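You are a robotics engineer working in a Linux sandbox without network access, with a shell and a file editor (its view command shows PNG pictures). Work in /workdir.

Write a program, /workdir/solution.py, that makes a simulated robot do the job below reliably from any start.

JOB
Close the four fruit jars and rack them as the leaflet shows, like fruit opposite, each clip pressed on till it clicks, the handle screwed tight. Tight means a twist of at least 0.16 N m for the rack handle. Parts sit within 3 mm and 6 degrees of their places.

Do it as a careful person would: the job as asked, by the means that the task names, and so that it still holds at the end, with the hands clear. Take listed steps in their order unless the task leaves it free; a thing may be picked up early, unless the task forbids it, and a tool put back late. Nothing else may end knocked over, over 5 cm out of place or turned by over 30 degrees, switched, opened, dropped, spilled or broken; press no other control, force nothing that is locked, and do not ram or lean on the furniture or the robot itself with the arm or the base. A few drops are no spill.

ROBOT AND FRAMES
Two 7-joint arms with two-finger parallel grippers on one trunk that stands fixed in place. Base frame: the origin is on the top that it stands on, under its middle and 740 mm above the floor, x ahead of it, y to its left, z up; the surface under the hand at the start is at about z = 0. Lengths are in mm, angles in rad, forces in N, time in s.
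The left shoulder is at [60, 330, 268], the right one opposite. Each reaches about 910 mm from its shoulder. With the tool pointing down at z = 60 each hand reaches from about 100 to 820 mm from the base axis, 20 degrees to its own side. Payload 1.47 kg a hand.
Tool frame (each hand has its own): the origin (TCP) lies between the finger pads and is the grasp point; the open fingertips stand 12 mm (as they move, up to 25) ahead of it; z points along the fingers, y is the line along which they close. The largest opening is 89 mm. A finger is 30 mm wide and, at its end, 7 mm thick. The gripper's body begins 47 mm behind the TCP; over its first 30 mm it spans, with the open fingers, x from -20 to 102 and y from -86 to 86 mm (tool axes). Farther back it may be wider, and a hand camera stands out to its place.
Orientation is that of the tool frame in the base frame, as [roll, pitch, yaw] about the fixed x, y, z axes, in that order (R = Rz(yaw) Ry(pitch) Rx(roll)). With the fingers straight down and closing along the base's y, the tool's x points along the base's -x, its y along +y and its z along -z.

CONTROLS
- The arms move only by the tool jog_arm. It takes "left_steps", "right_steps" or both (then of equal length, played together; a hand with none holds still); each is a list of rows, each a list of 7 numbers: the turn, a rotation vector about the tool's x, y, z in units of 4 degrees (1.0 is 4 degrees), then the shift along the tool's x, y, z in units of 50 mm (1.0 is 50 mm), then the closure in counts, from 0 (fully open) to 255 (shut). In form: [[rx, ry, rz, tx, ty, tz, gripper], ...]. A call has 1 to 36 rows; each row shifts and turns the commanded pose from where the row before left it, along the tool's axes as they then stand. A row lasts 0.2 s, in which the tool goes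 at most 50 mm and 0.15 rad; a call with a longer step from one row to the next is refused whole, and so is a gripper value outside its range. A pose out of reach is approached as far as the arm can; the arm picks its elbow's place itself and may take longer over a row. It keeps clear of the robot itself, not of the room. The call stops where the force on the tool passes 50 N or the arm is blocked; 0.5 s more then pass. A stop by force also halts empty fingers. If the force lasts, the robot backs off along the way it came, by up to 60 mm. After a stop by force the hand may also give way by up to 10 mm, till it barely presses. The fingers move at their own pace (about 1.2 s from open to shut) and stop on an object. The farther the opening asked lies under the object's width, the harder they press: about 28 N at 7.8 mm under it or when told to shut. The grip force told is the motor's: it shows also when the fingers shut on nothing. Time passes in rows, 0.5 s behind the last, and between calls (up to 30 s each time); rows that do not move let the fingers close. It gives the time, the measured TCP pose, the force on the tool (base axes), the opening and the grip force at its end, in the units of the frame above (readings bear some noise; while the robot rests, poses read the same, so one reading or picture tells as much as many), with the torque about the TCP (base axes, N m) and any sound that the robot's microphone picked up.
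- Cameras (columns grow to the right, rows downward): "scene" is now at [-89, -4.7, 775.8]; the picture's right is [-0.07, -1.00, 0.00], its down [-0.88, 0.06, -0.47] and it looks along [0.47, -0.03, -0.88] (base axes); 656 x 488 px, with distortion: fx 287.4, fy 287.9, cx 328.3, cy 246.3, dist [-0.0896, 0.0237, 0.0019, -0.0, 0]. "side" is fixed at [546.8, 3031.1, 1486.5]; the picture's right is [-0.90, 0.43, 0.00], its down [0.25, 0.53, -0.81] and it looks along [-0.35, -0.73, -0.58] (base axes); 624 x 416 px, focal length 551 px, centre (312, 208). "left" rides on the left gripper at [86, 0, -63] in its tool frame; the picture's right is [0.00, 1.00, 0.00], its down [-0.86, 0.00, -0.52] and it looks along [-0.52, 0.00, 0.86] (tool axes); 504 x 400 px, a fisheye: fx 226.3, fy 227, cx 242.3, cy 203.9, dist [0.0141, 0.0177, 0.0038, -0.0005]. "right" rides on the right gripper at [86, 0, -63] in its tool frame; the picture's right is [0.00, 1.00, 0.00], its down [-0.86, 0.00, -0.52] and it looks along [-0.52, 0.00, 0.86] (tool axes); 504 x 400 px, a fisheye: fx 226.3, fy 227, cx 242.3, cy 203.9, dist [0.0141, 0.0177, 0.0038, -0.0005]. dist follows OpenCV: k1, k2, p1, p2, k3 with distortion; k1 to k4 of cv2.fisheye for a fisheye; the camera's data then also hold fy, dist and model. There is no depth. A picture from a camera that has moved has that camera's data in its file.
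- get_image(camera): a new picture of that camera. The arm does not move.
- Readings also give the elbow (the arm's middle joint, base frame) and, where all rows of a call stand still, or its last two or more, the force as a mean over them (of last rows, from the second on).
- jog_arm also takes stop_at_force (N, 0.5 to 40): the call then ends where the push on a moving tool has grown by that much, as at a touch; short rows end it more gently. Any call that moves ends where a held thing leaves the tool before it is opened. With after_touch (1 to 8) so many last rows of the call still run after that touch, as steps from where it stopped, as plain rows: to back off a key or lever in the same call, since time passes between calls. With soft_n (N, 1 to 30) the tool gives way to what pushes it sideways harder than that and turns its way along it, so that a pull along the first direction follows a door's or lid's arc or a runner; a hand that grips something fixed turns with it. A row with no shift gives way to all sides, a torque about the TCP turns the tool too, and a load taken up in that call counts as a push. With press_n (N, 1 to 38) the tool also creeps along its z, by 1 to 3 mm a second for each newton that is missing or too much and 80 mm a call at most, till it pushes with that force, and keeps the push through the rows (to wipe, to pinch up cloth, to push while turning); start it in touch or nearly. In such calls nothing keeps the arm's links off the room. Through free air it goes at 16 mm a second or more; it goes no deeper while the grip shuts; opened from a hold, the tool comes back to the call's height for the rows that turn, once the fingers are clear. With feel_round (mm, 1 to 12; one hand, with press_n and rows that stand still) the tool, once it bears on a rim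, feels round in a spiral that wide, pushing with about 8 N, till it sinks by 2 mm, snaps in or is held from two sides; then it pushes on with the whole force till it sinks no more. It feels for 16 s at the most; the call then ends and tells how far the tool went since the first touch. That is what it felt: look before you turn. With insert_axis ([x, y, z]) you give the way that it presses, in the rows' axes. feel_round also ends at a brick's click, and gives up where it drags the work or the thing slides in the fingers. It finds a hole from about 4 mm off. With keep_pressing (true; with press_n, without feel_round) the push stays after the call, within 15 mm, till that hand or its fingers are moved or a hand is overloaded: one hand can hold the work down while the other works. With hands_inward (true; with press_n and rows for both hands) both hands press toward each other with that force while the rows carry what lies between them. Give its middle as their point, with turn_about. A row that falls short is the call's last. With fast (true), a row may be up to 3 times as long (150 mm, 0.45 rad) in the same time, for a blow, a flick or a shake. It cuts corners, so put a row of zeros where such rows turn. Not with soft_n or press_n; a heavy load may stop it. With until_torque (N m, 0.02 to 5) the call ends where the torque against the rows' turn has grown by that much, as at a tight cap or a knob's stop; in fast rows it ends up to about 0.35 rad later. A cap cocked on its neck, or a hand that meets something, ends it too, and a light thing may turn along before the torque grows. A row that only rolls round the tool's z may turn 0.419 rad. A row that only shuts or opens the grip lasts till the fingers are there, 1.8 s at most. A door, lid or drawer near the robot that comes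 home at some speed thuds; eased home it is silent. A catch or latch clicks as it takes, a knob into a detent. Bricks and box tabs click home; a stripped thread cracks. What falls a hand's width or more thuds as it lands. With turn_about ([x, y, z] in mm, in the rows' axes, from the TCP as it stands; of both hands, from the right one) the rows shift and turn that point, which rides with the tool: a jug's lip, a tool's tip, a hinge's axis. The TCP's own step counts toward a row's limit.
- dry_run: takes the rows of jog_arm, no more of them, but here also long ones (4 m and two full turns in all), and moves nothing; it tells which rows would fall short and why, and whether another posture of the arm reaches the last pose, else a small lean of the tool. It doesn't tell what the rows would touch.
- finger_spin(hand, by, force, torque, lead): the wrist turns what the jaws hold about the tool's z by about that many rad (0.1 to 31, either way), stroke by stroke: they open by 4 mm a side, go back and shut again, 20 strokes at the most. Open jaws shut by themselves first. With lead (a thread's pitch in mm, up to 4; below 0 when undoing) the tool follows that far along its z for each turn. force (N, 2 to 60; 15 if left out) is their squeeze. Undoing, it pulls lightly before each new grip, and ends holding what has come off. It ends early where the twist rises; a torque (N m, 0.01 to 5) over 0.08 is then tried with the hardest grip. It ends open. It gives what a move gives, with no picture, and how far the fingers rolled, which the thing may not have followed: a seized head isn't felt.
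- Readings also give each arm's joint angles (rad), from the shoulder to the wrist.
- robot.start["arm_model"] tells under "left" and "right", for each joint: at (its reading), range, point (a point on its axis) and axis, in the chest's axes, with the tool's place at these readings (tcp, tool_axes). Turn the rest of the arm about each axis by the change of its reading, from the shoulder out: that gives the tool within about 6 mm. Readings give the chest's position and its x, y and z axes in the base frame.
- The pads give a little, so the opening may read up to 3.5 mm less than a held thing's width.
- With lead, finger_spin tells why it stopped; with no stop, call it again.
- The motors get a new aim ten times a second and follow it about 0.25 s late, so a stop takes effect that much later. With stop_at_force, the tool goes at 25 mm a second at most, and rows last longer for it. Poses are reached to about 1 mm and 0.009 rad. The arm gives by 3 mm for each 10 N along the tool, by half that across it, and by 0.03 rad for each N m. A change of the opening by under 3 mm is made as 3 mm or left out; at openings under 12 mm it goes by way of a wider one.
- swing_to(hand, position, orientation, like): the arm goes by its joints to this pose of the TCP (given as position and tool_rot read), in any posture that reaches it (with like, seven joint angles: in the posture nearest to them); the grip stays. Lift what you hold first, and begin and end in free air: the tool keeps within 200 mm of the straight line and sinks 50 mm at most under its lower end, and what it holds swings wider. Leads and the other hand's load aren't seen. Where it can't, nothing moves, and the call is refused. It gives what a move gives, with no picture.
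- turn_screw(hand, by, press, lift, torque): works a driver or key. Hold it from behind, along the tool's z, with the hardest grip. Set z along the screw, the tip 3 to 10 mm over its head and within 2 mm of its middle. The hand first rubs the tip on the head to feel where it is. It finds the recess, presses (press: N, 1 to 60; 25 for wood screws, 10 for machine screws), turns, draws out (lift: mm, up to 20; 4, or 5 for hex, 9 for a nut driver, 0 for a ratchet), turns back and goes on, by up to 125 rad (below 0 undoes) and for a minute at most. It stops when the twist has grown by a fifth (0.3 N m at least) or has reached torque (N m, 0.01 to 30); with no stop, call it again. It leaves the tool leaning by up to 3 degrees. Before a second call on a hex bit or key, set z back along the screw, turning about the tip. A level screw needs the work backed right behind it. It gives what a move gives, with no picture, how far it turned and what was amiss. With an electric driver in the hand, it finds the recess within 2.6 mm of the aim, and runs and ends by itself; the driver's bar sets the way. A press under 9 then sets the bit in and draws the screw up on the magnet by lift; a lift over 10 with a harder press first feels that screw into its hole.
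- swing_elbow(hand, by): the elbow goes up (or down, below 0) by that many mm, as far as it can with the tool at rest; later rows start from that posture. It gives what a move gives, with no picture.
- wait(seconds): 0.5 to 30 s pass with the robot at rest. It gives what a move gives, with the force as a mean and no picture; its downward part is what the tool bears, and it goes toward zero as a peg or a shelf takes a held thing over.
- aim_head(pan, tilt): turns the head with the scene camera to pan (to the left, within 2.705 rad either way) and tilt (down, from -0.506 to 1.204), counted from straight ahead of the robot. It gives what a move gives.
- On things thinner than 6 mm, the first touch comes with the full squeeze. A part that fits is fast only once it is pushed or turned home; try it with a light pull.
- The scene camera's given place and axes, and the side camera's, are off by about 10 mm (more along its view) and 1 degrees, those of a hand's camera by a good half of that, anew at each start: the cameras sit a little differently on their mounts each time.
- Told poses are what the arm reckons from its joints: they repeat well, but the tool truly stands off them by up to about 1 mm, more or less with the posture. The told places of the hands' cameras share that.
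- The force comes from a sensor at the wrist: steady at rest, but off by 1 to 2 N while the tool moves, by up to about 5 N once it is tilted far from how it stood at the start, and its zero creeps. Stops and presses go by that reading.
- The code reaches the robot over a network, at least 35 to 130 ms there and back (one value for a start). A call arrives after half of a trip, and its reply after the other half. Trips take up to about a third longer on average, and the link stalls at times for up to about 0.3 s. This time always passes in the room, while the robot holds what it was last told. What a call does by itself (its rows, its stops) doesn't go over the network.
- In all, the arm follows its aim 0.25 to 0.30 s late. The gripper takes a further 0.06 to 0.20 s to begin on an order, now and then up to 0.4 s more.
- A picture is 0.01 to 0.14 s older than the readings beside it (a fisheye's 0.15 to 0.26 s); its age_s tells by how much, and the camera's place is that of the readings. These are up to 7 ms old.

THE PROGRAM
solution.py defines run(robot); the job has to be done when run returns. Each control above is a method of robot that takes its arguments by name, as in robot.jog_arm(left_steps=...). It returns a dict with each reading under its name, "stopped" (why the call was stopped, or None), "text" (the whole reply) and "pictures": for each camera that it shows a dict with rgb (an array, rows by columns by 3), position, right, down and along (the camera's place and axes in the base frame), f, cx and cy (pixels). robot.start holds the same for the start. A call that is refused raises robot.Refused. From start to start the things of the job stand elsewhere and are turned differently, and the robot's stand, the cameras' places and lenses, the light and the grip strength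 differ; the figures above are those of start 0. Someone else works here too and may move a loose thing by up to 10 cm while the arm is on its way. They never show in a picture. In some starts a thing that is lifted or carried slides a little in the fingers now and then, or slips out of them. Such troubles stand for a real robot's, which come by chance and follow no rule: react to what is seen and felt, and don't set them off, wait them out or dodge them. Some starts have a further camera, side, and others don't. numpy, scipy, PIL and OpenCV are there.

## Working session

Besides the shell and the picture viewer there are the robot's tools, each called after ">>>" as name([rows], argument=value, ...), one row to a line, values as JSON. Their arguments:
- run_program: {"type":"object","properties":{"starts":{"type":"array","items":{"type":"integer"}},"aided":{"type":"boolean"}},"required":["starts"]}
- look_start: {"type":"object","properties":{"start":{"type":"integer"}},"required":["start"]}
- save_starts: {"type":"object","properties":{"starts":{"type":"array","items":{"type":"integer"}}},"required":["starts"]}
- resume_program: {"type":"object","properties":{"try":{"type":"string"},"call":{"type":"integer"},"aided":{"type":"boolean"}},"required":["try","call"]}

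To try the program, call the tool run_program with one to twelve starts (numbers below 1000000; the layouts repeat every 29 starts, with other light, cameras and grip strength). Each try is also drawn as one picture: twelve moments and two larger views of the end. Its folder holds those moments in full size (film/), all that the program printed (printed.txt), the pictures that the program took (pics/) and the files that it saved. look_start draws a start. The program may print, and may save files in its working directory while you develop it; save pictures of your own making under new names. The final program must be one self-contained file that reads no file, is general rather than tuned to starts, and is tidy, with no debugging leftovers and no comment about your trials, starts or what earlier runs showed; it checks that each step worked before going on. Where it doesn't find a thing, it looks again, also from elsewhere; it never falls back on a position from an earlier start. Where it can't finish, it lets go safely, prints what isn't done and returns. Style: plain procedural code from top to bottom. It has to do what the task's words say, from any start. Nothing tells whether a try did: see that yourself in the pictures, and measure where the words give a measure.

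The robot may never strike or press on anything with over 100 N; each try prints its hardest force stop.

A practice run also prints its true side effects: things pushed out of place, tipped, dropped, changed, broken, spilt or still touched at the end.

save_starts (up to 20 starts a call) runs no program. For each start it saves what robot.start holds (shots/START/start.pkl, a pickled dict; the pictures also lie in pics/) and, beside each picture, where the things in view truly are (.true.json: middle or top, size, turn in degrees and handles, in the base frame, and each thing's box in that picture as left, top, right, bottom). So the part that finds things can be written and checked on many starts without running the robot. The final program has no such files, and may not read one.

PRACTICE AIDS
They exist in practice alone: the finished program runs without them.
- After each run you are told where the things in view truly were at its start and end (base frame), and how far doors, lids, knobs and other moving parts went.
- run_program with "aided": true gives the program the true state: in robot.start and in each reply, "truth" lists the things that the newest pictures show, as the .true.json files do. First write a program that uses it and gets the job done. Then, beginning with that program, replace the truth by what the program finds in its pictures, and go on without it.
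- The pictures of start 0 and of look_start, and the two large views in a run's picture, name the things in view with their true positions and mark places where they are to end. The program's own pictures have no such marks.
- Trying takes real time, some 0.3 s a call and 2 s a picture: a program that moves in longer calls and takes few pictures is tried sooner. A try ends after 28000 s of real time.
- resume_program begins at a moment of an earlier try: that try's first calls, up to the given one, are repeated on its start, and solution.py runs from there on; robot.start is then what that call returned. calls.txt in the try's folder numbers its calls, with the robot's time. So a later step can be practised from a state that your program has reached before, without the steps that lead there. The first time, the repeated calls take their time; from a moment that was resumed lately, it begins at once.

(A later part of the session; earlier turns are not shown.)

>>> run_program(starts=[268,274,275,276,277,278,279,280,281,282,283,284])

```text
start 268: the program ran to its end; ended at 1289 s after 881 calls; force stops 0; side effects: none; picture: runs/057_start268/film.png
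truly, at the start (base frame, mm): preserving rack middle [185.0, -46.0, 15.0], turned 10.0 degrees; cherry jar middle [184.0, 233.0, 35.0], turned -120.0 degrees; rubber ring middle [259.0, -230.0, 18.0], turned -90.0 degrees; glass lid middle [314.0, 138.0, 7.0], turned 176.0 degrees; yellow plum jar middle [311.0, 248.0, 35.0], turned 44.0 degrees; rubber ring middle [259.0, -320.0, 18.0], turned -90.0 degrees; glass lid middle [519.0, 203.0, 7.0], turned -178.0 degrees; cherry jar middle [351.0, 14.0, 35.0], turned 171.0 degrees; rubber ring middle [349.0, -230.0, 18.0], turned -90.0 degrees; glass lid middle [417.0, 106.0, 7.0], turned -165.0 degrees; yellow plum jar middle [216.0, 355.0, 35.0], turned -14.0 degrees; rubber ring middle [349.0, -320.0, 18.0], turned -90.0 degrees; glass lid middle [407.0, 209.0, 7.0], turned -112.0 degrees; spring clip middle [302.0, -434.0, 8.0], turned -150.0 degrees; spring clip middle [564.0, -362.0, 8.0], turned -90.0 degrees; spring clip middle [414.0, -448.0, 8.0], turned 55.0 degrees
truly, at the end (base frame, mm): preserving rack middle [185.0, -46.0, 15.0], turned 10.0 degrees; cherry jar middle [220.0, 6.0, 43.0], turned -98.0 degrees; rubber ring middle [220.0, 6.0, 70.0], turned -29.0 degrees; glass lid middle [133.0, -9.0, 78.0], turned 157.0 degrees; yellow plum jar middle [236.0, -81.0, 43.0], turned 25.0 degrees; rubber ring middle [148.0, -99.0, 70.0], turned -93.0 degrees; glass lid middle [235.0, -81.0, 78.0], turned 83.0 degrees; cherry jar middle [149.0, -98.0, 43.0], turned -169.0 degrees; rubber ring middle [133.0, -10.0, 70.0], turned -26.0 degrees; glass lid middle [149.0, -98.0, 78.0], turned -163.0 degrees; yellow plum jar middle [133.0, -10.0, 43.0], turned 46.0 degrees; rubber ring middle [236.0,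 -82.0, 70.0], turned -88.0 degrees; glass lid middle [219.0, 6.0, 78.0], turned -154.0 degrees; spring clip middle [149.0, -98.0, 79.0], turned 100.0 degrees; spring clip middle [133.0, -10.0, 79.0], turned 101.0 degrees; spring clip middle [236.0, -81.0, 79.0], turned 100.0 degrees
Starting a step over: no hand can take the lid.

start 274: the program ran to its end; ended at 1486 s after 983 calls; force stops 0; side effects: none; picture: runs/057_start274/film.png
truly, at the start (base frame, mm): preserving rack middle [355.0, -59.0, 15.0], turned -87.0 degrees; cherry jar middle [156.0, 63.0, 35.0], turned -114.0 degrees; rubber ring middle [259.0, -230.0, 18.0], turned -90.0 degrees; glass lid middle [268.0, 252.0, 7.0], turned -33.0 degrees; yellow plum jar middle [171.0, -69.0, 35.0], turned -115.0 degrees; rubber ring middle [259.0, -320.0, 18.0], turned -90.0 degrees; glass lid middle [152.0, 220.0, 7.0], turned -81.0 degrees; cherry jar middle [259.0, 144.0, 35.0], turned 70.0 degrees; rubber ring middle [349.0, -230.0, 18.0], turned -90.0 degrees; glass lid middle [373.0, 132.0, 7.0], turned -102.0 degrees; yellow plum jar middle [355.0, 227.0, 35.0], turned -88.0 degrees; rubber ring middle [349.0, -320.0, 18.0], turned -90.0 degrees; glass lid middle [439.0, 224.0, 7.0], turned -104.0 degrees; spring clip middle [445.0, -195.0, 21.0], turned 0.0 degrees; spring clip middle [331.0, -435.0, 8.0], turned -143.0 degrees; spring clip middle [471.0, -288.0, 8.0], turned -1.0 degrees
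truly, at the end (base frame, mm): preserving rack middle [356.0, -58.0, 15.0], turned -87.0 degrees; cherry jar middle [314.0, -104.0, 43.0], turned 139.0 degrees; rubber ring middle [309.0, -16.0, 70.0], turned -37.0 degrees; glass lid middle [396.0, -11.0, 78.0], turned -61.0 degrees; yellow plum jar middle [402.0, -101.0, 43.0], turned 38.0 degrees; rubber ring middle [402.0, -101.0, 70.0], turned -74.0 degrees; glass lid middle [313.0, -104.0, 78.0], turned -128.0 degrees; cherry jar middle [397.0, -12.0, 43.0], turned 42.0 degrees; rubber ring middle [397.0, -12.0, 70.0], turned -56.0 degrees; glass lid middle [403.0, -101.0, 78.0], turned -109.0 degrees; yellow plum jar middle [309.0, -16.0, 43.0], turned -75.0 degrees; rubber ring middle [314.0, -103.0, 70.0], turned -32.0 degrees; glass lid middle [308.0, -16.0, 78.0], turned -152.0 degrees; spring clip middle [397.0, -12.0, 79.0], turned 92.0 degrees; spring clip middle [402.0, -101.0, 79.0], turned -87.0 degrees; spring clip middle [309.0, -16.0, 79.0], turned 93.0 degrees
Starting a step over: the clip doesn't let the fingers down.
Starting a step over: the clip doesn't let the fingers down.
Starting a step over: the handle isn't between the fingers.
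Starting a step over: the handle has moved.

start 275: the program ran to its end; ended at 1341 s after 896 calls; force stops 0; side effects: none; picture: runs/057_start275/film.png
truly, at the start (base frame, mm): preserving rack middle [426.0, -86.0, 15.0], turned -88.0 degrees; cherry jar middle [245.0, 99.0, 35.0], turned -115.0 degrees; rubber ring middle [309.0, -280.0, 18.0], turned -90.0 degrees; glass lid middle [325.0, 252.0, 7.0], turned -168.0 degrees; yellow plum jar middle [254.0, -32.0, 35.0], turned 52.0 degrees; rubber ring middle [309.0, -370.0, 18.0], turned -90.0 degrees; glass lid middle [422.0, 294.0, 7.0], turned 5.0 degrees; cherry jar middle [142.0, 185.0, 35.0], turned 172.0 degrees; rubber ring middle [399.0, -280.0, 18.0], turned -90.0 degrees; glass lid middle [494.0, 90.0, 7.0], turned -91.0 degrees; yellow plum jar middle [385.0, 130.0, 35.0], turned -26.0 degrees; rubber ring middle [399.0, -370.0, 18.0], turned -90.0 degrees; glass lid middle [495.0, 203.0, 7.0], turned -104.0 degrees; spring clip middle [609.0, -417.0, 8.0], turned -115.0 degrees; spring clip middle [498.0, -356.0, 8.0], turned -22.0 degrees; spring clip middle [192.0, -324.0, 8.0], turned -85.0 degrees
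truly, at the end (base frame, mm): preserving rack middle [426.0, -86.0, 15.0], turned -88.0 degrees; cherry jar middle [383.0, -130.0, 43.0], turned 154.0 degrees; rubber ring middle [469.0, -40.0, 70.0], turned -58.0 degrees; glass lid middle [382.0, -44.0, 78.0], turned 123.0 degrees; yellow plum jar middle [471.0, -129.0, 43.0], turned 62.0 degrees; rubber ring middle [384.0, -130.0, 70.0], turned -59.0 degrees; glass lid middle [470.0, -40.0, 78.0], turned -25.0 degrees; cherry jar middle [470.0, -40.0, 43.0], turned 83.0 degrees; rubber ring middle [382.0, -44.0, 70.0], turned -56.0 degrees; glass lid middle [472.0, -129.0, 78.0], turned -59.0 degrees; yellow plum jar middle [381.0, -44.0, 43.0], turned 46.0 degrees; rubber ring middle [471.0, -128.0, 70.0], turned -59.0 degrees; glass lid middle [383.0, -130.0, 78.0], turned -86.0 degrees; spring clip middle [383.0, -130.0, 79.0], turned 92.0 degrees; spring clip middle [381.0, -44.0, 79.0], turned 92.0 degrees; spring clip middle [470.0, -40.0, 79.0], turned -88.0 degrees
Starting a step over: the lid doesn't let the fingers down.
Starting a step over: the clip sits askew in the fingers.
Starting a step over: the clip has slipped out of the fingers.

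start 276: the program ran to its end; ended at 1423 s after 952 calls; force stops 0; side effects: none; picture: runs/057_start276/film.png
truly, at the start (base frame, mm): preserving rack middle [341.0, -201.0, 15.0], turned -86.0 degrees; cherry jar middle [298.0, -44.0, 35.0], turned -76.0 degrees; rubber ring middle [216.0, -385.0, 18.0], turned -83.0 degrees; glass lid middle [306.0, 165.0, 7.0], turned 61.0 degrees; yellow plum jar middle [402.0, 165.0, 35.0], turned 144.0 degrees; rubber ring middle [227.0, -474.0, 18.0], turned -83.0 degrees; glass lid middle [207.0, 219.0, 7.0], turned 96.0 degrees; cherry jar middle [186.0, 58.0, 35.0], turned -64.0 degrees; rubber ring middle [305.0, -374.0, 18.0], turned -83.0 degrees; glass lid middle [425.0, -20.0, 7.0], turned -55.0 degrees; yellow plum jar middle [135.0, -229.0, 35.0], turned 147.0 degrees; rubber ring middle [316.0, -463.0, 18.0], turned -83.0 degrees; glass lid middle [289.0, 56.0, 7.0], turned -160.0 degrees; spring clip middle [541.0, -449.0, 8.0], turned -93.0 degrees; spring clip middle [391.0, -602.0, 8.0], turned -14.0 degrees; spring clip middle [496.0, -556.0, 8.0], turned -53.0 degrees
truly, at the end (base frame, mm): preserving rack middle [342.0, -200.0, 15.0], turned -86.0 degrees; cherry jar middle [301.0, -246.0, 43.0], turned -44.0 degrees; rubber ring middle [297.0, -160.0, 70.0], turned -69.0 degrees; glass lid middle [297.0, -160.0, 78.0], turned 74.0 degrees; yellow plum jar middle [296.0, -160.0, 43.0], turned 98.0 degrees; rubber ring middle [388.0, -242.0, 70.0], turned -30.0 degrees; glass lid middle [383.0, -155.0, 78.0], turned 71.0 degrees; cherry jar middle [383.0, -155.0, 43.0], turned -117.0 degrees; rubber ring middle [384.0, -155.0, 70.0], turned -48.0 degrees;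 glass lid middle [387.0, -242.0, 78.0], turned -42.0 degrees; yellow plum jar middle [388.0, -242.0, 43.0], turned 121.0 degrees; rubber ring middle [301.0, -247.0, 70.0], turned -49.0 degrees; glass lid middle [301.0, -246.0, 78.0], turned 153.0 degrees; spring clip middle [296.0, -160.0, 79.0], turned 94.0 degrees; spring clip middle [388.0, -242.0, 79.0], turned 93.0 degrees; spring clip middle [301.0, -246.0, 79.0], turned 93.0 degrees
Starting a step over: the cherry isn't between the fingers.
Starting a step over: the cherry has slipped out of the fingers.

start 277: the program ran to its end; ended at 1339 s after 871 calls; force stops 0; side effects: none; picture: runs/057_start277/film.png
truly, at the start (base frame, mm): preserving rack middle [234.0, -94.0, 15.0], turned 9.0 degrees; cherry jar middle [326.0, 172.0, 35.0], turned -75.0 degrees; rubber ring middle [309.0, -280.0, 18.0], turned -90.0 degrees; glass lid middle [156.0, 265.0, 7.0], turned -77.0 degrees; yellow plum jar middle [306.0, 79.0, 35.0], turned -121.0 degrees; rubber ring middle [309.0, -370.0, 18.0], turned -90.0 degrees; glass lid middle [471.0, 151.0, 7.0], turned 117.0 degrees; cherry jar middle [461.0, 297.0, 35.0], turned 157.0 degrees; rubber ring middle [399.0, -280.0, 18.0], turned -90.0 degrees; glass lid middle [439.0, -155.0, 7.0], turned 163.0 degrees; yellow plum jar middle [363.0, 296.0, 35.0], turned 148.0 degrees; rubber ring middle [399.0, -370.0, 18.0], turned -90.0 degrees; glass lid middle [130.0, 140.0, 7.0], turned 151.0 degrees; spring clip middle [492.0, -281.0, 8.0], turned -121.0 degrees; spring clip middle [612.0, -385.0, 8.0], turned -40.0 degrees; spring clip middle [496.0, -407.0, 8.0], turned -132.0 degrees
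truly, at the end (base frame, mm): preserving rack middle [233.0, -93.0, 15.0], turned 9.0 degrees; cherry jar middle [198.0, -143.0, 43.0], turned -56.0 degrees; rubber ring middle [270.0, -42.0, 70.0], turned -53.0 degrees; glass lid middle [270.0, -42.0, 78.0], turned -18.0 degrees; yellow plum jar middle [285.0, -129.0, 43.0], turned -82.0 degrees; rubber ring middle [198.0, -143.0, 70.0], turned 9.0 degrees; glass lid middle [182.0, -56.0, 78.0], turned 134.0 degrees; cherry jar middle [270.0, -42.0, 43.0], turned 57.0 degrees; rubber ring middle [182.0, -55.0, 70.0], turned -72.0 degrees; glass lid middle [286.0, -129.0, 78.0], turned -138.0 degrees; yellow plum jar middle [183.0, -56.0, 43.0], turned -133.0 degrees; rubber ring middle [286.0, -129.0, 70.0], turned -52.0 degrees; glass lid middle [198.0, -144.0, 78.0], turned 89.0 degrees; spring clip middle [183.0, -56.0, 79.0], turned 100.0 degrees; spring clip middle [198.0, -143.0, 79.0], turned 100.0 degrees; spring clip middle [285.0, -129.0, 79.0], turned -80.0 degrees
Starting a step over: the clip isn't between the fingers.
Starting a step over: the handle has slipped out of the fingers.

start 278: the program ran to its end; ended at 1208 s after 806 calls; force stops 0; side effects: none; picture: runs/057_start278/film.png
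truly, at the start (base frame, mm): preserving rack middle [331.0, -48.0, 15.0], turned -87.0 degrees; cherry jar middle [302.0, 215.0, 35.0], turned 15.0 degrees; rubber ring middle [210.0, -270.0, 18.0], turned -80.0 degrees; glass lid middle [175.0, 342.0, 7.0], turned -16.0 degrees; yellow plum jar middle [516.0, 218.0, 35.0], turned -13.0 degrees; rubber ring middle [225.0, -358.0, 18.0], turned -80.0 degrees; glass lid middle [291.0, 113.0, 7.0], turned -157.0 degrees; cherry jar middle [144.0, -36.0, 35.0], turned -85.0 degrees; rubber ring middle [299.0, -255.0, 18.0], turned -80.0 degrees; glass lid middle [156.0, 86.0, 7.0], turned -44.0 degrees; yellow plum jar middle [201.0, 232.0, 35.0], turned -172.0 degrees; rubber ring middle [314.0, -343.0, 18.0], turned -80.0 degrees; glass lid middle [421.0, 222.0, 7.0], turned -165.0 degrees; spring clip middle [443.0, -177.0, 21.0], turned -4.0 degrees; spring clip middle [416.0, -248.0, 21.0], turned -21.0 degrees; spring clip middle [439.0, -399.0, 8.0], turned -6.0 degrees
truly, at the end (base frame, mm): preserving rack middle [331.0, -48.0, 15.0], turned -87.0 degrees; cherry jar middle [374.0, -3.0, 43.0], turned 7.0 degrees; rubber ring middle [287.0, -7.0, 70.0], turned -65.0 degrees; glass lid middle [374.0, -2.0, 78.0], turned -64.0 degrees; yellow plum jar middle [377.0, -89.0, 43.0], turned -61.0 degrees; rubber ring middle [376.0, -89.0, 70.0], turned -49.0 degrees; glass lid middle [289.0, -94.0, 78.0], turned -147.0 degrees; cherry jar middle [290.0, -93.0, 43.0], turned 168.0 degrees; rubber ring middle [375.0, -3.0, 70.0], turned -57.0 degrees; glass lid middle [376.0, -89.0, 78.0], turned -95.0 degrees; yellow plum jar middle [286.0, -7.0, 43.0], turned -179.0 degrees; rubber ring middle [289.0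, -94.0, 70.0], turned -68.0 degrees; glass lid middle [287.0, -7.0, 78.0], turned 128.0 degrees; spring clip middle [374.0, -3.0, 79.0], turned -87.0 degrees; spring clip middle [286.0, -7.0, 79.0], turned -87.0 degrees; spring clip middle [377.0, -89.0, 79.0], turned 93.0 degrees

start 279: the program ran to its end; ended at 1275 s after 853 calls; force stops 0; side effects: none; picture: runs/057_start279/film.png
truly, at the start (base frame, mm): preserving rack middle [389.0, -90.0, 15.0], turned -90.0 degrees; cherry jar middle [341.0, 116.0, 35.0], turned -69.0 degrees; rubber ring middle [289.0, -250.0, 18.0], turned -93.0 degrees; glass lid middle [165.0, 277.0, 7.0], turned -9.0 degrees; yellow plum jar middle [180.0, 67.0, 35.0], turned 65.0 degrees; rubber ring middle [284.0, -340.0, 18.0], turned -93.0 degrees; glass lid middle [367.0, 211.0, 7.0], turned -75.0 degrees; cherry jar middle [267.0, 221.0, 35.0], turned 17.0 degrees; rubber ring middle [379.0, -255.0, 18.0], turned -93.0 degrees; glass lid middle [432.0, 119.0, 7.0], turned 157.0 degrees; yellow plum jar middle [221.0, -87.0, 35.0], turned 114.0 degrees; rubber ring middle [374.0, -345.0, 18.0], turned -93.0 degrees; glass lid middle [471.0, 241.0, 7.0], turned 116.0 degrees; spring clip middle [497.0, -216.0, 8.0], turned -180.0 degrees; spring clip middle [469.0, -485.0, 8.0], turned 42.0 degrees; spring clip middle [480.0, -398.0, 8.0], turned -175.0 degrees
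truly, at the end (base frame, mm): preserving rack middle [389.0, -90.0, 15.0], turned -90.0 degrees; cherry jar middle [346.0, -133.0, 43.0], turned -179.0 degrees; rubber ring middle [434.0, -45.0, 70.0], turned -81.0 degrees; glass lid middle [434.0, -45.0, 78.0], turned 40.0 degrees; yellow plum jar middle [346.0, -45.0, 43.0], turned 15.0 degrees; rubber ring middle [347.0, -133.0, 70.0], turned -66.0 degrees; glass lid middle [347.0, -132.0, 78.0], turned -100.0 degrees; cherry jar middle [433.0, -45.0, 43.0], turned 27.0 degrees; rubber ring middle [346.0, -45.0, 70.0], turned -61.0 degrees; glass lid middle [433.0, -134.0, 78.0], turned 147.0 degrees; yellow plum jar middle [433.0, -133.0, 43.0], turned 123.0 degrees; rubber ring middle [434.0, -133.0, 70.0], turned -60.0 degrees; glass lid middle [345.0, -45.0, 78.0], turned 107.0 degrees; spring clip middle [433.0, -45.0, 79.0], turned 90.0 degrees; spring clip middle [433.0, -133.0, 79.0], turned 89.0 degrees; spring clip middle [346.0, -133.0, 79.0], turned -91.0 degrees

start 280: the program ran to its end; ended at 1426 s after 914 calls; force stops 0; side effects: none; picture: runs/057_start280/film.png
truly, at the start (base frame, mm): preserving rack middle [347.0, -234.0, 15.0], turned -86.0 degrees; cherry jar middle [444.0, -7.0, 35.0], turned -105.0 degrees; rubber ring middle [259.0, -430.0, 18.0], turned -90.0 degrees; glass lid middle [440.0, 176.0, 7.0], turned 180.0 degrees; yellow plum jar middle [169.0, -118.0, 35.0], turned -172.0 degrees; rubber ring middle [259.0, -520.0, 18.0], turned -90.0 degrees; glass lid middle [311.0, 153.0, 7.0], turned 94.0 degrees; cherry jar middle [143.0, 37.0, 35.0], turned 102.0 degrees; rubber ring middle [349.0, -430.0, 18.0], turned -90.0 degrees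; glass lid middle [255.0, -78.0, 7.0], turned 83.0 degrees; yellow plum jar middle [320.0, 7.0, 35.0], turned -68.0 degrees; rubber ring middle [349.0, -520.0, 18.0], turned -90.0 degrees; glass lid middle [213.0, 129.0, 7.0], turned -176.0 degrees; spring clip middle [512.0, -534.0, 8.0], turned 1.0 degrees; spring clip middle [52.0, -441.0, 8.0], turned 58.0 degrees; spring clip middle [614.0, -532.0, 8.0], turned 129.0 degrees
truly, at the end (base frame, mm): preserving rack middle [347.0, -234.0, 15.0], turned -86.0 degrees; cherry jar middle [307.0, -281.0, 43.0], turned -132.0 degrees; rubber ring middle [302.0, -192.0, 70.0], turned -34.0 degrees; glass lid middle [388.0, -185.0, 78.0], turned 153.0 degrees; yellow plum jar middle [395.0, -274.0, 43.0], turned 141.0 degrees; rubber ring middle [308.0, -280.0, 70.0], turned -38.0 degrees; glass lid middle [301.0, -192.0, 78.0], turned 47.0 degrees; cherry jar middle [388.0, -186.0, 43.0], turned 36.0 degrees; rubber ring middle [388.0, -185.0, 70.0], turned -57.0 degrees; glass lid middle [395.0, -274.0, 78.0], turned 56.0 degrees; yellow plum jar middle [301.0, -192.0, 43.0], turned -14.0 degrees; rubber ring middle [395.0, -275.0, 70.0], turned -56.0 degrees; glass lid middle [308.0, -281.0, 78.0], turned 137.0 degrees; spring clip middle [395.0, -274.0, 79.0], turned 94.0 degrees; spring clip middle [388.0, -186.0, 79.0], turned 94.0 degrees; spring clip middle [307.0, -281.0, 79.0], turned 94.0 degrees
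Starting a step over: the clip isn't between the fingers.

start 281: the program ran to its end; ended at 1502 s after 1087 calls; force stops 0; side effects: none; picture: runs/057_start281/film.png
truly, at the start (base frame, mm): preserving rack middle [387.0, -211.0, 15.0], turned -88.0 degrees; cherry jar middle [202.0, -142.0, 35.0], turned 120.0 degrees; rubber ring middle [309.0, -380.0, 18.0], turned -90.0 degrees; glass lid middle [317.0, 112.0, 7.0], turned -42.0 degrees; yellow plum jar middle [359.0, -22.0, 35.0], turned 45.0 degrees; rubber ring middle [309.0, -470.0, 18.0], turned -90.0 degrees; glass lid middle [476.0, 220.0, 7.0], turned 70.0 degrees; cherry jar middle [193.0, -229.0, 35.0], turned 8.0 degrees; rubber ring middle [399.0, -380.0, 18.0], turned -90.0 degrees; glass lid middle [454.0, -37.0, 7.0], turned -163.0 degrees; yellow plum jar middle [225.0, 27.0, 35.0], turned -103.0 degrees; rubber ring middle [399.0, -470.0, 18.0], turned -90.0 degrees; glass lid middle [497.0, 55.0, 7.0], turned -87.0 degrees; spring clip middle [589.0, -526.0, 8.0], turned -36.0 degrees; spring clip middle [210.0, -550.0, 8.0], turned -56.0 degrees; spring clip middle [489.0, -385.0, 8.0], turned -132.0 degrees
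truly, at the end (base frame, mm): preserving rack middle [387.0, -210.0, 15.0], turned -88.0 degrees; cherry jar middle [429.0, -164.0, 43.0], turned 71.0 degrees; rubber ring middle [344.0, -168.0, 70.0], turned -59.0 degrees; glass lid middle [343.0, -168.0, 78.0], turned -30.0 degrees; yellow plum jar middle [431.0, -253.0, 43.0], turned 16.0 degrees; rubber ring middle [431.0, -253.0, 70.0], turned -60.0 degrees; glass lid middle [428.0, -164.0, 78.0], turned 42.0 degrees; cherry jar middle [345.0, -256.0, 43.0], turned 19.0 degrees; rubber ring middle [428.0, -164.0, 70.0], turned -56.0 degrees; glass lid middle [431.0, -253.0, 78.0], turned -171.0 degrees; yellow plum jar middle [343.0, -168.0, 43.0], turned 148.0 degrees; rubber ring middle [344.0, -256.0, 70.0], turned -58.0 degrees; glass lid middle [345.0, -256.0, 78.0], turned -116.0 degrees; spring clip middle [343.0, -168.0, 79.0], turned 93.0 degrees; spring clip middle [345.0, -256.0, 79.0], turned 92.0 degrees; spring clip middle [429.0, -164.0, 79.0], turned 92.0 degrees
Starting a step over: the handle hasn't taken the thread.
Starting a step over: the handle is on its thread already.

start 282: the program ran to its end; ended at 1414 s after 903 calls; force stops 0; side effects: none; picture: runs/057_start282/film.png
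truly, at the start (base frame, mm): preserving rack middle [313.0, -314.0, 15.0], turned 177.0 degrees; cherry jar middle [136.0, -195.0, 35.0], turned 73.0 degrees; rubber ring middle [257.0, -487.0, 18.0], turned -95.0 degrees; glass lid middle [249.0, 133.0, 7.0], turned -59.0 degrees; yellow plum jar middle [353.0, -141.0, 35.0], turned -99.0 degrees; rubber ring middle [249.0, -576.0, 18.0], turned -95.0 degrees; glass lid middle [392.0, 74.0, 7.0], turned -100.0 degrees; cherry jar middle [216.0, 20.0, 35.0], turned 171.0 degrees; rubber ring middle [347.0, -495.0, 18.0], turned -95.0 degrees; glass lid middle [472.0, -163.0, 7.0], turned 51.0 degrees; yellow plum jar middle [380.0, -49.0, 35.0], turned -179.0 degrees; rubber ring middle [339.0, -584.0, 18.0], turned -95.0 degrees; glass lid middle [465.0, -46.0, 7.0], turned -75.0 degrees; spring clip middle [474.0, -358.0, 8.0], turned -63.0 degrees; spring clip middle [494.0, -678.0, 8.0], turned -129.0 degrees; spring clip middle [160.0, -553.0, 8.0], turned -63.0 degrees
truly, at the end (base frame, mm): preserving rack middle [313.0, -314.0, 15.0], turned 177.0 degrees; cherry jar middle [268.0, -357.0, 43.0], turned 60.0 degrees; rubber ring middle [360.0, -272.0, 70.0], turned -50.0 degrees; glass lid middle [360.0, -271.0, 78.0], turned -112.0 degrees; yellow plum jar middle [356.0, -361.0, 43.0], turned -92.0 degrees; rubber ring middle [268.0, -357.0, 70.0], turned -46.0 degrees; glass lid middle [272.0, -266.0, 78.0], turned -113.0 degrees; cherry jar middle [360.0, -272.0, 43.0], turned 57.0 degrees; rubber ring middle [272.0, -266.0, 70.0], turned -45.0 degrees; glass lid middle [356.0, -360.0, 78.0], turned 39.0 degrees; yellow plum jar middle [272.0, -267.0, 43.0], turned 170.0 degrees; rubber ring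 middle [356.0, -360.0, 70.0], turned -46.0 degrees; glass lid middle [267.0, -357.0, 78.0], turned 73.0 degrees; spring clip middle [360.0, -272.0, 79.0], turned -93.0 degrees; spring clip middle [356.0, -361.0, 79.0], turned -93.0 degrees; spring clip middle [268.0, -357.0, 79.0], turned -93.0 degrees
Starting a step over: the clip has slipped out of the fingers.

start 283: the program ran to its end; ended at 10016 s after 6560 calls; force stops 0; side effects: none; picture: runs/057_start283/film.png
truly, at the start (base frame, mm): preserving rack middle [418.0, -64.0, 15.0], turned 6.0 degrees; cherry jar middle [195.0, 347.0, 35.0], turned -77.0 degrees; rubber ring middle [218.0, -268.0, 18.0], turned -77.0 degrees; glass lid middle [287.0, 265.0, 7.0], turned 31.0 degrees; yellow plum jar middle [129.0, 144.0, 35.0], turned -143.0 degrees; rubber ring middle [238.0, -355.0, 18.0], turned -77.0 degrees; glass lid middle [487.0, 320.0, 7.0], turned 174.0 degrees; cherry jar middle [295.0, 105.0, 35.0], turned -99.0 degrees; rubber ring middle [305.0, -247.0, 18.0], turned -77.0 degrees; glass lid middle [385.0, 126.0, 7.0], turned 112.0 degrees; yellow plum jar middle [210.0, 12.0, 35.0], turned 12.0 degrees; rubber ring middle [326.0, -334.0, 18.0], turned -77.0 degrees; glass lid middle [485.0, 110.0, 7.0], turned 174.0 degrees; spring clip middle [260.0, -111.0, 8.0], turned 4.0 degrees; spring clip middle [463.0, -464.0, 8.0], turned 90.0 degrees; spring clip middle [356.0, -495.0, 8.0], turned 108.0 degrees
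truly, at the end (base frame, mm): preserving rack middle [418.0, -63.0, 15.0], turned 5.0 degrees; cherry jar middle [379.0, -112.0, 43.0], turned 75.0 degrees; rubber ring middle [370.0, -25.0, 70.0], turned 36.0 degrees; glass lid middle [287.0, 265.0, 7.0], turned 31.0 degrees; yellow plum jar middle [370.0, -24.0, 43.0], turned -132.0 degrees; rubber ring middle [456.0, -15.0, 70.0], turned -164.0 degrees; glass lid middle [487.0, 320.0, 7.0], turned 174.0 degrees; cherry jar middle [456.0, -15.0, 43.0], turned 71.0 degrees; rubber ring middle [379.0, -112.0, 70.0], turned 12.0 degrees; glass lid middle [385.0, 126.0, 7.0], turned 112.0 degrees; yellow plum jar middle [466.0, -103.0, 43.0], turned -30.0 degrees; rubber ring middle [300.0, 139.0, 28.0], turned 45.0 degrees; glass lid middle [485.0, 110.0, 7.0], turned 174.0 degrees; spring clip middle [260.0, -111.0, 8.0], turned 4.0 degrees; spring clip middle [463.0, -464.0, 8.0], turned 90.0 degrees; spring clip middle [356.0, -495.0, 8.0], turned 108.0 degrees
: the ring isn't where it was.
Starting a step over: no ring is to be seen.
Starting a step over: the ring isn't where it was.
Starting a step over: no ring is to be seen.
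Starting a step over: no ring is to be seen.
Starting a step over: the ring isn't where it was.
Starting a step over: no ring is to be seen.
Starting a step over: the ring isn't where it was.
Starting a step over: no ring is to be seen.
Starting a step over: no ring is to be seen.
Starting a step over: the ring isn't where it was.
Starting a step over: no ring is to be seen.
Starting a step over: no ring is to be seen.
Starting a step over: no ring is to be seen.
Starting a step over: no ring is to be seen.
Starting a step over: the ring isn't where it was.
Starting a step over: no ring is to be seen.
Starting a step over: no ring is to be seen.
Starting a step over: the ring isn't where it was.
Starting a step over: no ring is to be seen.
Starting a step over: the ring isn't where it was.
Starting a step over: no ring is to be seen.
Starting a step over: the ring isn't where it was.
Starting a step over: no ring is to be seen.
Starting a step over: no ring is to be seen.
Starting a step over: the ring isn't where it was.
Starting a step over: no ring is to be seen.
Starting a step over: the ring isn't where it was.
Starting a step over: no ring is to be seen.
Starting a step over: no ring is to be seen.
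Starting a step over: no ring is to be seen.
Starting a step over: the ring isn't where it was.
Starting a step over: no ring is to be seen.
Starting a step over: the ring isn't where it was.
Starting a step over: no ring is to be seen.
Starting a step over: no ring is to be seen.
Starting a step over: the ring isn't where it was.
Starting a step over: no ring is to be seen.
Starting a step over: the ring isn't where it was.
Starting a step over: no ring is to be seen.
Starting a step over: the ring isn't where it was.
Starting a step over: no ring is to be seen.
Starting a step over: no ring is to be seen.
Starting a step over: the ring isn't where it was.
Starting a step over: no ring is to be seen.
Starting a step over: no ring is to be seen.
Starting a step over: the ring isn't where it was.
Starting a step over: no ring is to be seen.
Starting a step over: the ring isn't where it was.
Starting a step over: no ring is to be seen.
Not done: 1 of the rings not in place.
Not done: 4 of the lids not in place.
Not done: 4 of the clips not in place.
Not done: the handle not screwed tight.

start 284: the program ran to its end; ended at 1280 s after 881 calls; force stops 0; side effects: none; picture: runs/057_start284/film.png
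truly, at the start (base frame, mm): preserving rack middle [392.0, -293.0, 15.0], turned -86.0 degrees; cherry jar middle [297.0, -105.0, 35.0], turned 152.0 degrees; rubber ring middle [238.0, -524.0, 18.0], turned -63.0 degrees; glass lid middle [143.0, -70.0, 7.0], turned -133.0 degrees; yellow plum jar middle [216.0, -267.0, 35.0], turned -64.0 degrees; rubber ring middle [278.0, -605.0, 18.0], turned -63.0 degrees; glass lid middle [495.0, 89.0, 7.0], turned -86.0 degrees; cherry jar middle [407.0, -44.0, 35.0], turned -108.0 degrees; rubber ring middle [319.0, -484.0, 18.0], turned -63.0 degrees; glass lid middle [416.0, -127.0, 7.0], turned -85.0 degrees; yellow plum jar middle [248.0, 170.0, 35.0], turned -121.0 degrees; rubber ring middle [359.0, -565.0, 18.0], turned -63.0 degrees; glass lid middle [311.0, 47.0, 7.0], turned -49.0 degrees; spring clip middle [485.0, -472.0, 8.0], turned -86.0 degrees; spring clip middle [478.0, -567.0, 8.0], turned -117.0 degrees; spring clip middle [494.0, -662.0, 8.0], turned 6.0 degrees
truly, at the end (base frame, mm): preserving rack middle [392.0, -293.0, 15.0], turned -86.0 degrees; cherry jar middle [353.0, -341.0, 43.0], turned 26.0 degrees; rubber ring middle [346.0, -251.0, 70.0], turned -27.0 degrees; glass lid middle [353.0, -341.0, 78.0], turned 141.0 degrees; yellow plum jar middle [440.0, -334.0, 43.0], turned -12.0 degrees; rubber ring middle [440.0, -334.0, 70.0], turned -9.0 degrees; glass lid middle [434.0, -247.0, 78.0], turned -113.0 degrees; cherry jar middle [433.0, -247.0, 43.0], turned -132.0 degrees; rubber ring middle [434.0, -247.0, 70.0], turned -26.0 degrees; glass lid middle [439.0, -335.0, 78.0], turned -133.0 degrees; yellow plum jar middle [346.0, -252.0, 43.0], turned 153.0 degrees; rubber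 ring middle [353.0, -341.0, 70.0], turned -53.0 degrees; glass lid middle [346.0, -251.0, 78.0], turned -95.0 degrees; spring clip middle [433.0, -247.0, 79.0], turned 93.0 degrees; spring clip middle [346.0, -252.0, 79.0], turned 94.0 degrees; spring clip middle [440.0, -334.0, 79.0], turned 93.0 degrees
Starting a step over: the cherry doesn't let the fingers down.
Starting a step over: the ring doesn't sit right.
```

```bash
cd /workdir && head -8 runs/057_start283/printed.txt && grep -n "== ck" runs/057_start283/trace.txt | head -14 && awk '/== ck9 /,/== ck11 /' runs/057_start283/trace.txt | cut -c1-230 | head -50
```

```text
Starting a step over: the cherry has slipped out of the fingers.
Starting a step over: the ring has slipped out of the fingers.
Starting a step over: the ring has slipped out of the fingers.
Starting a step over: no ring is to be seen.
Starting a step over: the plum has slipped out of the fingers.
Starting a step over: the ring isn't where it was.
Starting a step over: no ring is to be seen.
Starting a step over: the ring isn't where it was.
1:== ck0 0.0 survey [0, 0, 0, 0]
10:== ck1 170.2 clear_round_rack [0, 0, 0, 0]
15:== ck2 170.2 advance [0, 0, 0, 0]
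21:== ck3 219.8 advance [1, 0, 0, 0]
28:== ck4 254.2 advance [1, 1, 0, 0]
44:== ck5 331.4 advance [1, 1, 1, 0]
52:== ck6 362.9 advance [1, 1, 1, 1]
59:== ck7 395.2 advance [2, 1, 1, 1]
66:== ck8 443.0 advance [2, 2, 1, 1]
75:== ck9 512.7 advance [2, 2, 1, 1]
80:== ck10 539.7 advance [2, 2, 1, 1]
84:== ck11 566.4 advance [2, 2, 1, 1]
88:== ck12 592.0 advance [2, 2, 1, 1]
103:== ck13 695.3 advance [2, 2, 1, 1]
== ck9 512.7 advance [2, 2, 1, 1]
   ~ 514.3 left [0.85, 0.07, 0.0, 2.13, 0.0, 0.94, 1.64] [0.75, 0.07, 0.11, 2.13, -0.01, 0.93, 1.65]
540 v57 lies_on_jar (lid np.False_ [-3.1 0.3 0.0]) [0.0s]
540 v57 lies_on_jar (ring True [-0.1 -0.4 0.0]) [0.0s]
540 v57 inspect (1 [plum ring]) [0.9s]
== ck10 539.7 advance [2, 2, 1, 1]
566 v58 lies_on_jar (lid np.False_ [-1.3 -1.2 0.0]) [0.0s]
566 v58 lies_on_jar (ring False [7.4 4.3 0.0]) [0.0s]
566 v58 inspect (2 [cherry]) [0.7s]
== ck11 566.4 advance [2, 2, 1, 1]
```

```bash
cd /workdir && sed -n '/^def is_credible/,$p' src/p5_survey.py && sed -n '1,/^def rim_score/p' src/p4_parts.py && sed -n '/^def with_tilt/,/^def fit_clip/p' src/p4_parts.py | head -150
```

```text
def is_credible(views, clip):
    """Whether to believe in a clip: a fallen one looks like steel, and a faint one lies clear of other things."""
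    middle = at_height(clip_middle(clip), 4)
    fallen = clip["way"] == "upturned" or (clip["standing"] and 0 < clip["at"][2] < RESTS["clip"])
    steel = steel_share(views, clip) if fallen else 1
    clear = gap_to_room(middle[None, None], np.zeros(1), [world["rack"]])[0] > 2
    untried = sum(apart(p, middle) < 35 for p, _ in world["failed grips"]) < 2
    return (clip["score"] > CLEAR_CLIP and steel > 0.6) or (
        clip["score"] > world["faintest clip"] and steel > 0.3 and clear and untried)


def note_clips(views, xs, ys, fallen):
    """Add the clips that the views show within these bounds to the known parts."""
    for clip in spot_clips(views, xs, ys, fallen):
        known = [apart(clip_middle(clip), clip_middle(part)) < 30 for part in parts_of("clip")]
        if not any(known) and len(known) < still_needed("clip") and is_credible(views, clip):
            world["parts"].append({**clip, "faint": clip["score"] < CLEAR_CLIP - 0.02})
    clear_clutter(parts_of("clip"))


def search_for(kind, thorough):
    """Look for loose parts of a kind where none is known."""
    if kind != "clip":
        views = overview(thorough)
        if not see_rack(best_views(views, world["rack"]["at"], 3), 10):
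            find_rack(views)
        take_stock(views)
        return
    survey_clips((170, 540), (90 - world["bench"]["edge"], -100), thorough)
    if thorough:
        survey_clips((170, 500), (80, 400), True)


def search_near(kind, place):
    """Look round a place for a part that is no longer where it was; tells whether one turned up."""
    known = len(world["parts"])
    views = look_round(hand_near(place), at_height(place, 0), {"clip": 240, "ring": 260, "lid": 260}.get(kind, 330))
    if views and kind == "clip":
        note_clips(views, (place[0] - 170, place[0] + 170), (place[1] - 170, place[1] + 170), True)
    elif views:
        found = [spot_handle(views)] if kind == "handle" else find_rounds(views, kind)
        for part in found:
            if part and apart(part["at"], place) < 250 and all(
                    apart(part["at"], same["at"]) > 30 for same in parts_of(kind)):
                world["parts"].append(with_tilt(views, part))
                clear_clutter([part])
    for part in world["parts"][known:]:
        part["just found"] = apart(part["at"], place) < 10
    return len(world["parts"]) > known


# ---------------------------------------------------------------- round parts

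def greenness(view):
    return view["colour"][..., 1] / -0.2


def paleness(view):
    return view["colour"][..., 2] / -0.2


def lid_green(view):
    return np.minimum(ramp(view["colour"][..., 1], -0.18, -0.28), ramp(view["colour"][..., 2], -0.6, -0.5))


def cherry_red(view):
    return np.minimum(ramp(view["colour"][..., 1], 0.1, 0.4), ramp(view["colour"][..., 2], -0.02, -0.15))


def plum_yellow(view):
    return np.minimum(ramp(view["colour"][..., 2], 0.15, 0.45), ramp(view["colour"][..., 1], 0.35, 0.2))


def ring_orange(view):
    return np.minimum(ramp(view["colour"][..., 1], 0.12, 0.5), ramp(view["colour"][..., 2], -0.2, -0.08))


def bar_blue(view):
    red, yellow = view["colour"][..., 1], view["colour"][..., 2]
    return np.minimum(ramp(yellow, -0.42, -0.62), ramp(red, -0.08, -0.2))


# Per kind: the colour that gives it away, the height of that, the radii it fills and those it leaves bare.
MARKS = {"cherry": (cherry_red, 62, (0, 17), (33, 46)), "plum": (plum_yellow, 62, (0, 17), (33, 46)),
         "lid": (lid_green, 10, (0, 25), (34, 44)), "ring": (ring_orange, 19, (23, 28), (0, 17))}
# Per kind, its round edges: a colour, whether that lies inside (1) or outside (-1), a weight, and the circles
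# (radius, height) of which the edge is the outline (1) or the gap that they leave (-1).
FLANGE = (greenness, 1, 0.4, 1, [(29, 55), (29, 60), (22, 70)])
MOUTH = [(19.5, 60.5), (19.5, 70)]
RIMS = {"cherry": [FLANGE, (cherry_red, 1, 0.6, -1, MOUTH)],
        "plum": [FLANGE, (plum_yellow, 1, 0.6, -1, MOUTH)],
        "lid": [(greenness, 1, 1.0, 1, [(28.2, 12.7)])],
        "lid on ring": [(greenness, 1, 0.55, 1, [(28.2, 12.7)]), (greenness, 1, 0.45, -1, [(24.5, -0.7), (24.5, 2.2)])],
        "ring": [(ring_orange, 1, 0.5, 1, [(28.8, 1), (28.8, 4)]), (ring_orange, -1, 0.5, -1, [(23.5, 1), (23.5, 4)])],
        "plate": [(paleness, 1, 1.0, 1, [(97, 0), (97, 5)])],
        "foot": [(paleness, 1, 1.0, 1, [(10.5, 12.5)])]}


def spot_round(views, kind):
    """Rough places of the loose parts of a kind, with scores, the likeliest first."""
    colour, height, filled, bare = MARKS[kind]
    grid = bench_grid((-60, 760), (-850, 700), 3, height)
    image = mosaic(views, colour, grid)
    score = (disc_mean(image, 3, *filled) - disc_mean(image, 3, *bare)) * on_bench(grid, 5)
    return peaks(score, grid, 0.2, 30)


def rim_score(views, kind, centre):
def with_tilt(views, part):
    """A part as it is or, if it is a ring or a lid that leans on something, refitted with its tilt."""
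    def resting(poses):
        rims = circle(26, 0, 72) @ tipped(poses[:, 2:]).transpose(0, 2, 1) + poses[:, None, :3] * (1, 1, 0)
        return np.c_[poses[:, :2], (floor_under(rims) - rims[..., 2]).max(1), poses[:, 2:]]

    if part["kind"] not in ("ring", "lid"):
        return part
    score = rim_score(best_views(views, part["at"], 3) or views[:1], part["kind"], part["at"])
    fits = [best_fit(lambda poses: score(resting(poses)), (*part["at"][:2], 0, 0), (6, 6, spread, spread), (2, 2, 7, 7))
            for spread in (0, 42)]
    best, fit = fits[int(fits[1][1] > fits[0][1] + 0.03)]
    at = resting(best[None])[0, :3]
    return {**part, "at": at, "tilt": best[2:], "score": fit} if fit > part["score"] - 0.08 else part


def fit_jar(views, jar, reach):
    """A standing jar refitted near its place, by the ring or the lid on it if it has one."""
    top = jar.get("top", jar["kind"])
    rise = (SEATS[top] - SEATS[jar["kind"]]) * UP
    seen = fit_round(views, top, jar["at"] + rise, reach)
    return {**jar, "at": seen["at"] - rise, "score": seen["score"]}


def green_on_jar(views, at):
    """For the points of a lid's top that the views show, whether they have a lid's colour."""
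    middle = at_height(at, SEATS["lid"]) + np.concatenate([circle(radius, 6, 12) for radius in (4, 9, 13)])
    green = np.concatenate([sample(view, middle, greenness(view)) for view in views])
    return green[np.isfinite(green)] > 0.7


def lies_on_jar(views, kind, at):
    """Whether the views show a ring or a lid on the jar whose seat is at."""
    if kind == "ring":
        return fit_round(views, kind, at, 6)["score"] > 0.4
    green = green_on_jar(views, at)
    return green.sum() > 0.4 * len(green)


def arches(radius, xs, span):
    """Points on top of a jar that lies along x with its flange at x = 0, up to span degrees from its crest."""
    return np.array([(x, 0, 28) + radius * heading(90 + angle)[[2, 0, 1]]
                     for x in xs for angle in range(-span, span + 1, 15)])


def fit_fallen_jar(views, start, reach, spread):
    """A jar on its side near the pose start (its flange's x and y, its mouth's bearing), as a part with a score."""
    views = best_views(views, at_height(start, 30), 3) or views[:1]
    glass = np.r_[arches(28, (-1, 2), 75), arches(22, (6, 9), 45)]
    beside = np.r_[arches(26, (-6, -8, -16), 45), [(x, y, 28) for x in (-2, 0, 2) for y in (-35, -33, 33, 35)],
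                   arches(24, (26,), 60)]
    body = arches(24, (-15, -25, -35, -45), 45)
    images = [(view, np.clip(greenness(view), 0, 1), ramp(np.linalg.norm(view["colour"][..., 1:], axis=-1), 0.08, 0.2))
              for view in views]

    def score(poses):
        seen = lambda view, points, image: mean_seen(sample(view, laid_out(points, poses), image))
        return sum(seen(view, glass, green) - seen(view, beside, green) + 0.4 * (seen(view, body, strange) - 1)
                   for view, green, strange in images) / len(views)

    best, fit = best_fit(score, start, (reach, reach, spread), (3, 3, 10))
    yellow = np.concatenate([sample(view, laid_out(body, best[None])[0])[:, 2] for view in views])
    return {"kind": JARS[int((yellow > 0.05).mean() > 0.15)], "at": at_height(best, 0), "yaw": best[2],
            "standing": False, "score": fit}


def spot_fallen_jars(views):
    """The jars that lie on their sides, the clearest first."""
    grid = bench_grid((-60, 760), (-850, 700), 3, 46)
    glass = disc_mean(mosaic(views, greenness, grid), 3, 0, 9)
    places = [place for place, _ in peaks(glass * on_bench(grid), grid, 0.4, 21)
              if all(apart(place, part["at"]) > (100 if part["kind"] == "rack" else 36) for part in world["parts"])]
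    jars = [fit_fallen_jar(views, at_height(place, 0), 15, 180) for place in places[:25]]
    upright = lambda jar: fit_round(views, jar["kind"], jar["at"] - 18 * heading(jar["yaw"]), 15)["score"] > 0.4
    return sorted((jar for jar in jars if jar["score"] > 0.5 and not upright(jar)), key=lambda jar: -jar["score"])


# ---------------------------------------------------------------- straight edges: the clips and the board

LIGHT_AND_WARMTH = np.array([(1, 0), (0, 0.5), (0, 1)], np.float32)


def edge_field(views, grid):
    """Per grid cell, how clearly edges run there in the views, with their doubled angle, as a complex number."""
    step = grid[1, 0, 0] - grid[0, 0, 0]
    total, weights = np.zeros(grid.shape[:2], np.complex64), np.zeros(grid.shape[:2], np.float32)
    for view in views:
        offset = camera_pose(view)[0] - grid
        distance = np.linalg.norm(offset, axis=-1)
        image = cv2.GaussianBlur(sample(view, grid) @ LIGHT_AND_WARMTH, (0, 0), 0.5 / step)
        slope = (cv2.Sobel(image, -1, 0, 1) + 1j * cv2.Sobel(image, -1, 1, 0)) / (8 * step)
        size = np.linalg.norm(slope, axis=-1) + 1e-6
        weight = np.isfinite(size) * np.minimum(230 / distance, 1.2) ** 3 * (offset[..., 2] / distance) ** 2
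        total += weight * np.nan_to_num((slope ** 2).sum(-1) * (1 / (size * (size + 0.03))))
        weights += weight
    return ndimage.gaussian_filter(total / np.maximum(weights, 0.4), 0.7 / step)


def strokes(corners, z, mirrored=True):
    """A bent line as strokes: their points about 2 mm apart, and the doubled angle of their normal."""
    result = []
    for side in (1, -1) if mirrored else (1,):
        line = np.array([(side * x, y, z) for x, y in corners], float)
        for a, b in zip(line, line[1:]):
            count = max(int(apart(a, b) / 2), 2)
            result.append((a + (np.arange(count)[:, None] + 0.5) / count * (b - a),
                           -np.exp(2j * np.radians(bearing(b - a)))))
    return result


# A clip's own frame: its length along x. Lying, its hump points along y from the top plate at y = 0.
CLIP_EDGES = {"lying": strokes([(0, 13), (6.7, 12.5), (6.7, 0), (29.5, 0), (29.8, -26)], 16),
              "standing": (strokes([(7, 8), (29.5, 8), (29.5, -8), (7, -8)], 29)
                           + strokes([(0, 8), (6.7, 8), (6.7, -8), (0, -8)], HEIGHTS["clip"])),
              "upturned": (strokes([(0, 8), (6.7, 8), (6.7, -8), (0, -8)], 13) + strokes([(7, 8), (29.5, 8)], 13)
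                           + strokes([(7, -8), (29.5, -8)], 13) + strokes([(32, 8), (32, -8)], HEIGHTS["clip"]))}
BOARD_EDGE = strokes([(85, 92), (85, -128), (0, -128)], 8) + strokes([(20, 92), (85, 92)], 8)


def stroke_score(views, model, centre, reach, step, lift=0):
    """A function that tells how well the strokes fit the views for rows of (x, y, yaw)."""
    xs, ys = (centre[0] - reach, centre[0] + reach), (centre[1] - reach, centre[1] + reach)
    fields = {z: edge_field(views, bench_grid(xs, ys, step, z + lift)) for z in {p[0, 2] for p, _ in model}}
    lengths = np.sqrt([len(points) for points, _ in model])

    def score(poses):
        fits = []
        for points, normal in model:
            cells = (laid_out(points, poses)[..., :2] - (xs[0], ys[0])) / step
            edges = ndimage.map_coordinates(fields[points[0, 2]], cells.transpose(2, 0, 1), order=1).mean(1)
            fits.append((edges * np.conj(normal * np.exp(2j * np.radians(poses[:, 2])))).real)
        fits = np.array(fits)
        mean = lengths @ fits / lengths.sum()
        return 0.4 * mean + 0.6 * lengths @ np.minimum(fits, mean) / lengths.sum()

    return score


def spot_strokes(views, model, grid, yaws):
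    """Poses (x, y, yaw) at which the strokes may lie in the grid, the likeliest first."""
    step = grid[1, 0, 0] - grid[0, 0, 0]
    heights = {points[0, 2] for points, _ in model}
    fields = {z: edge_field(views, grid + z * UP) for z in heights}
    half, scores = int(45 / step), []
    for yaw in yaws:
        score = 0
        for z in heights:
            kernel = np.zeros((2 * half + 1, 2 * half + 1), np.complex64)
            for points, normal in model:
                cells = np.round(points @ turn(UP, yaw).T / step).astype(int) + half
```

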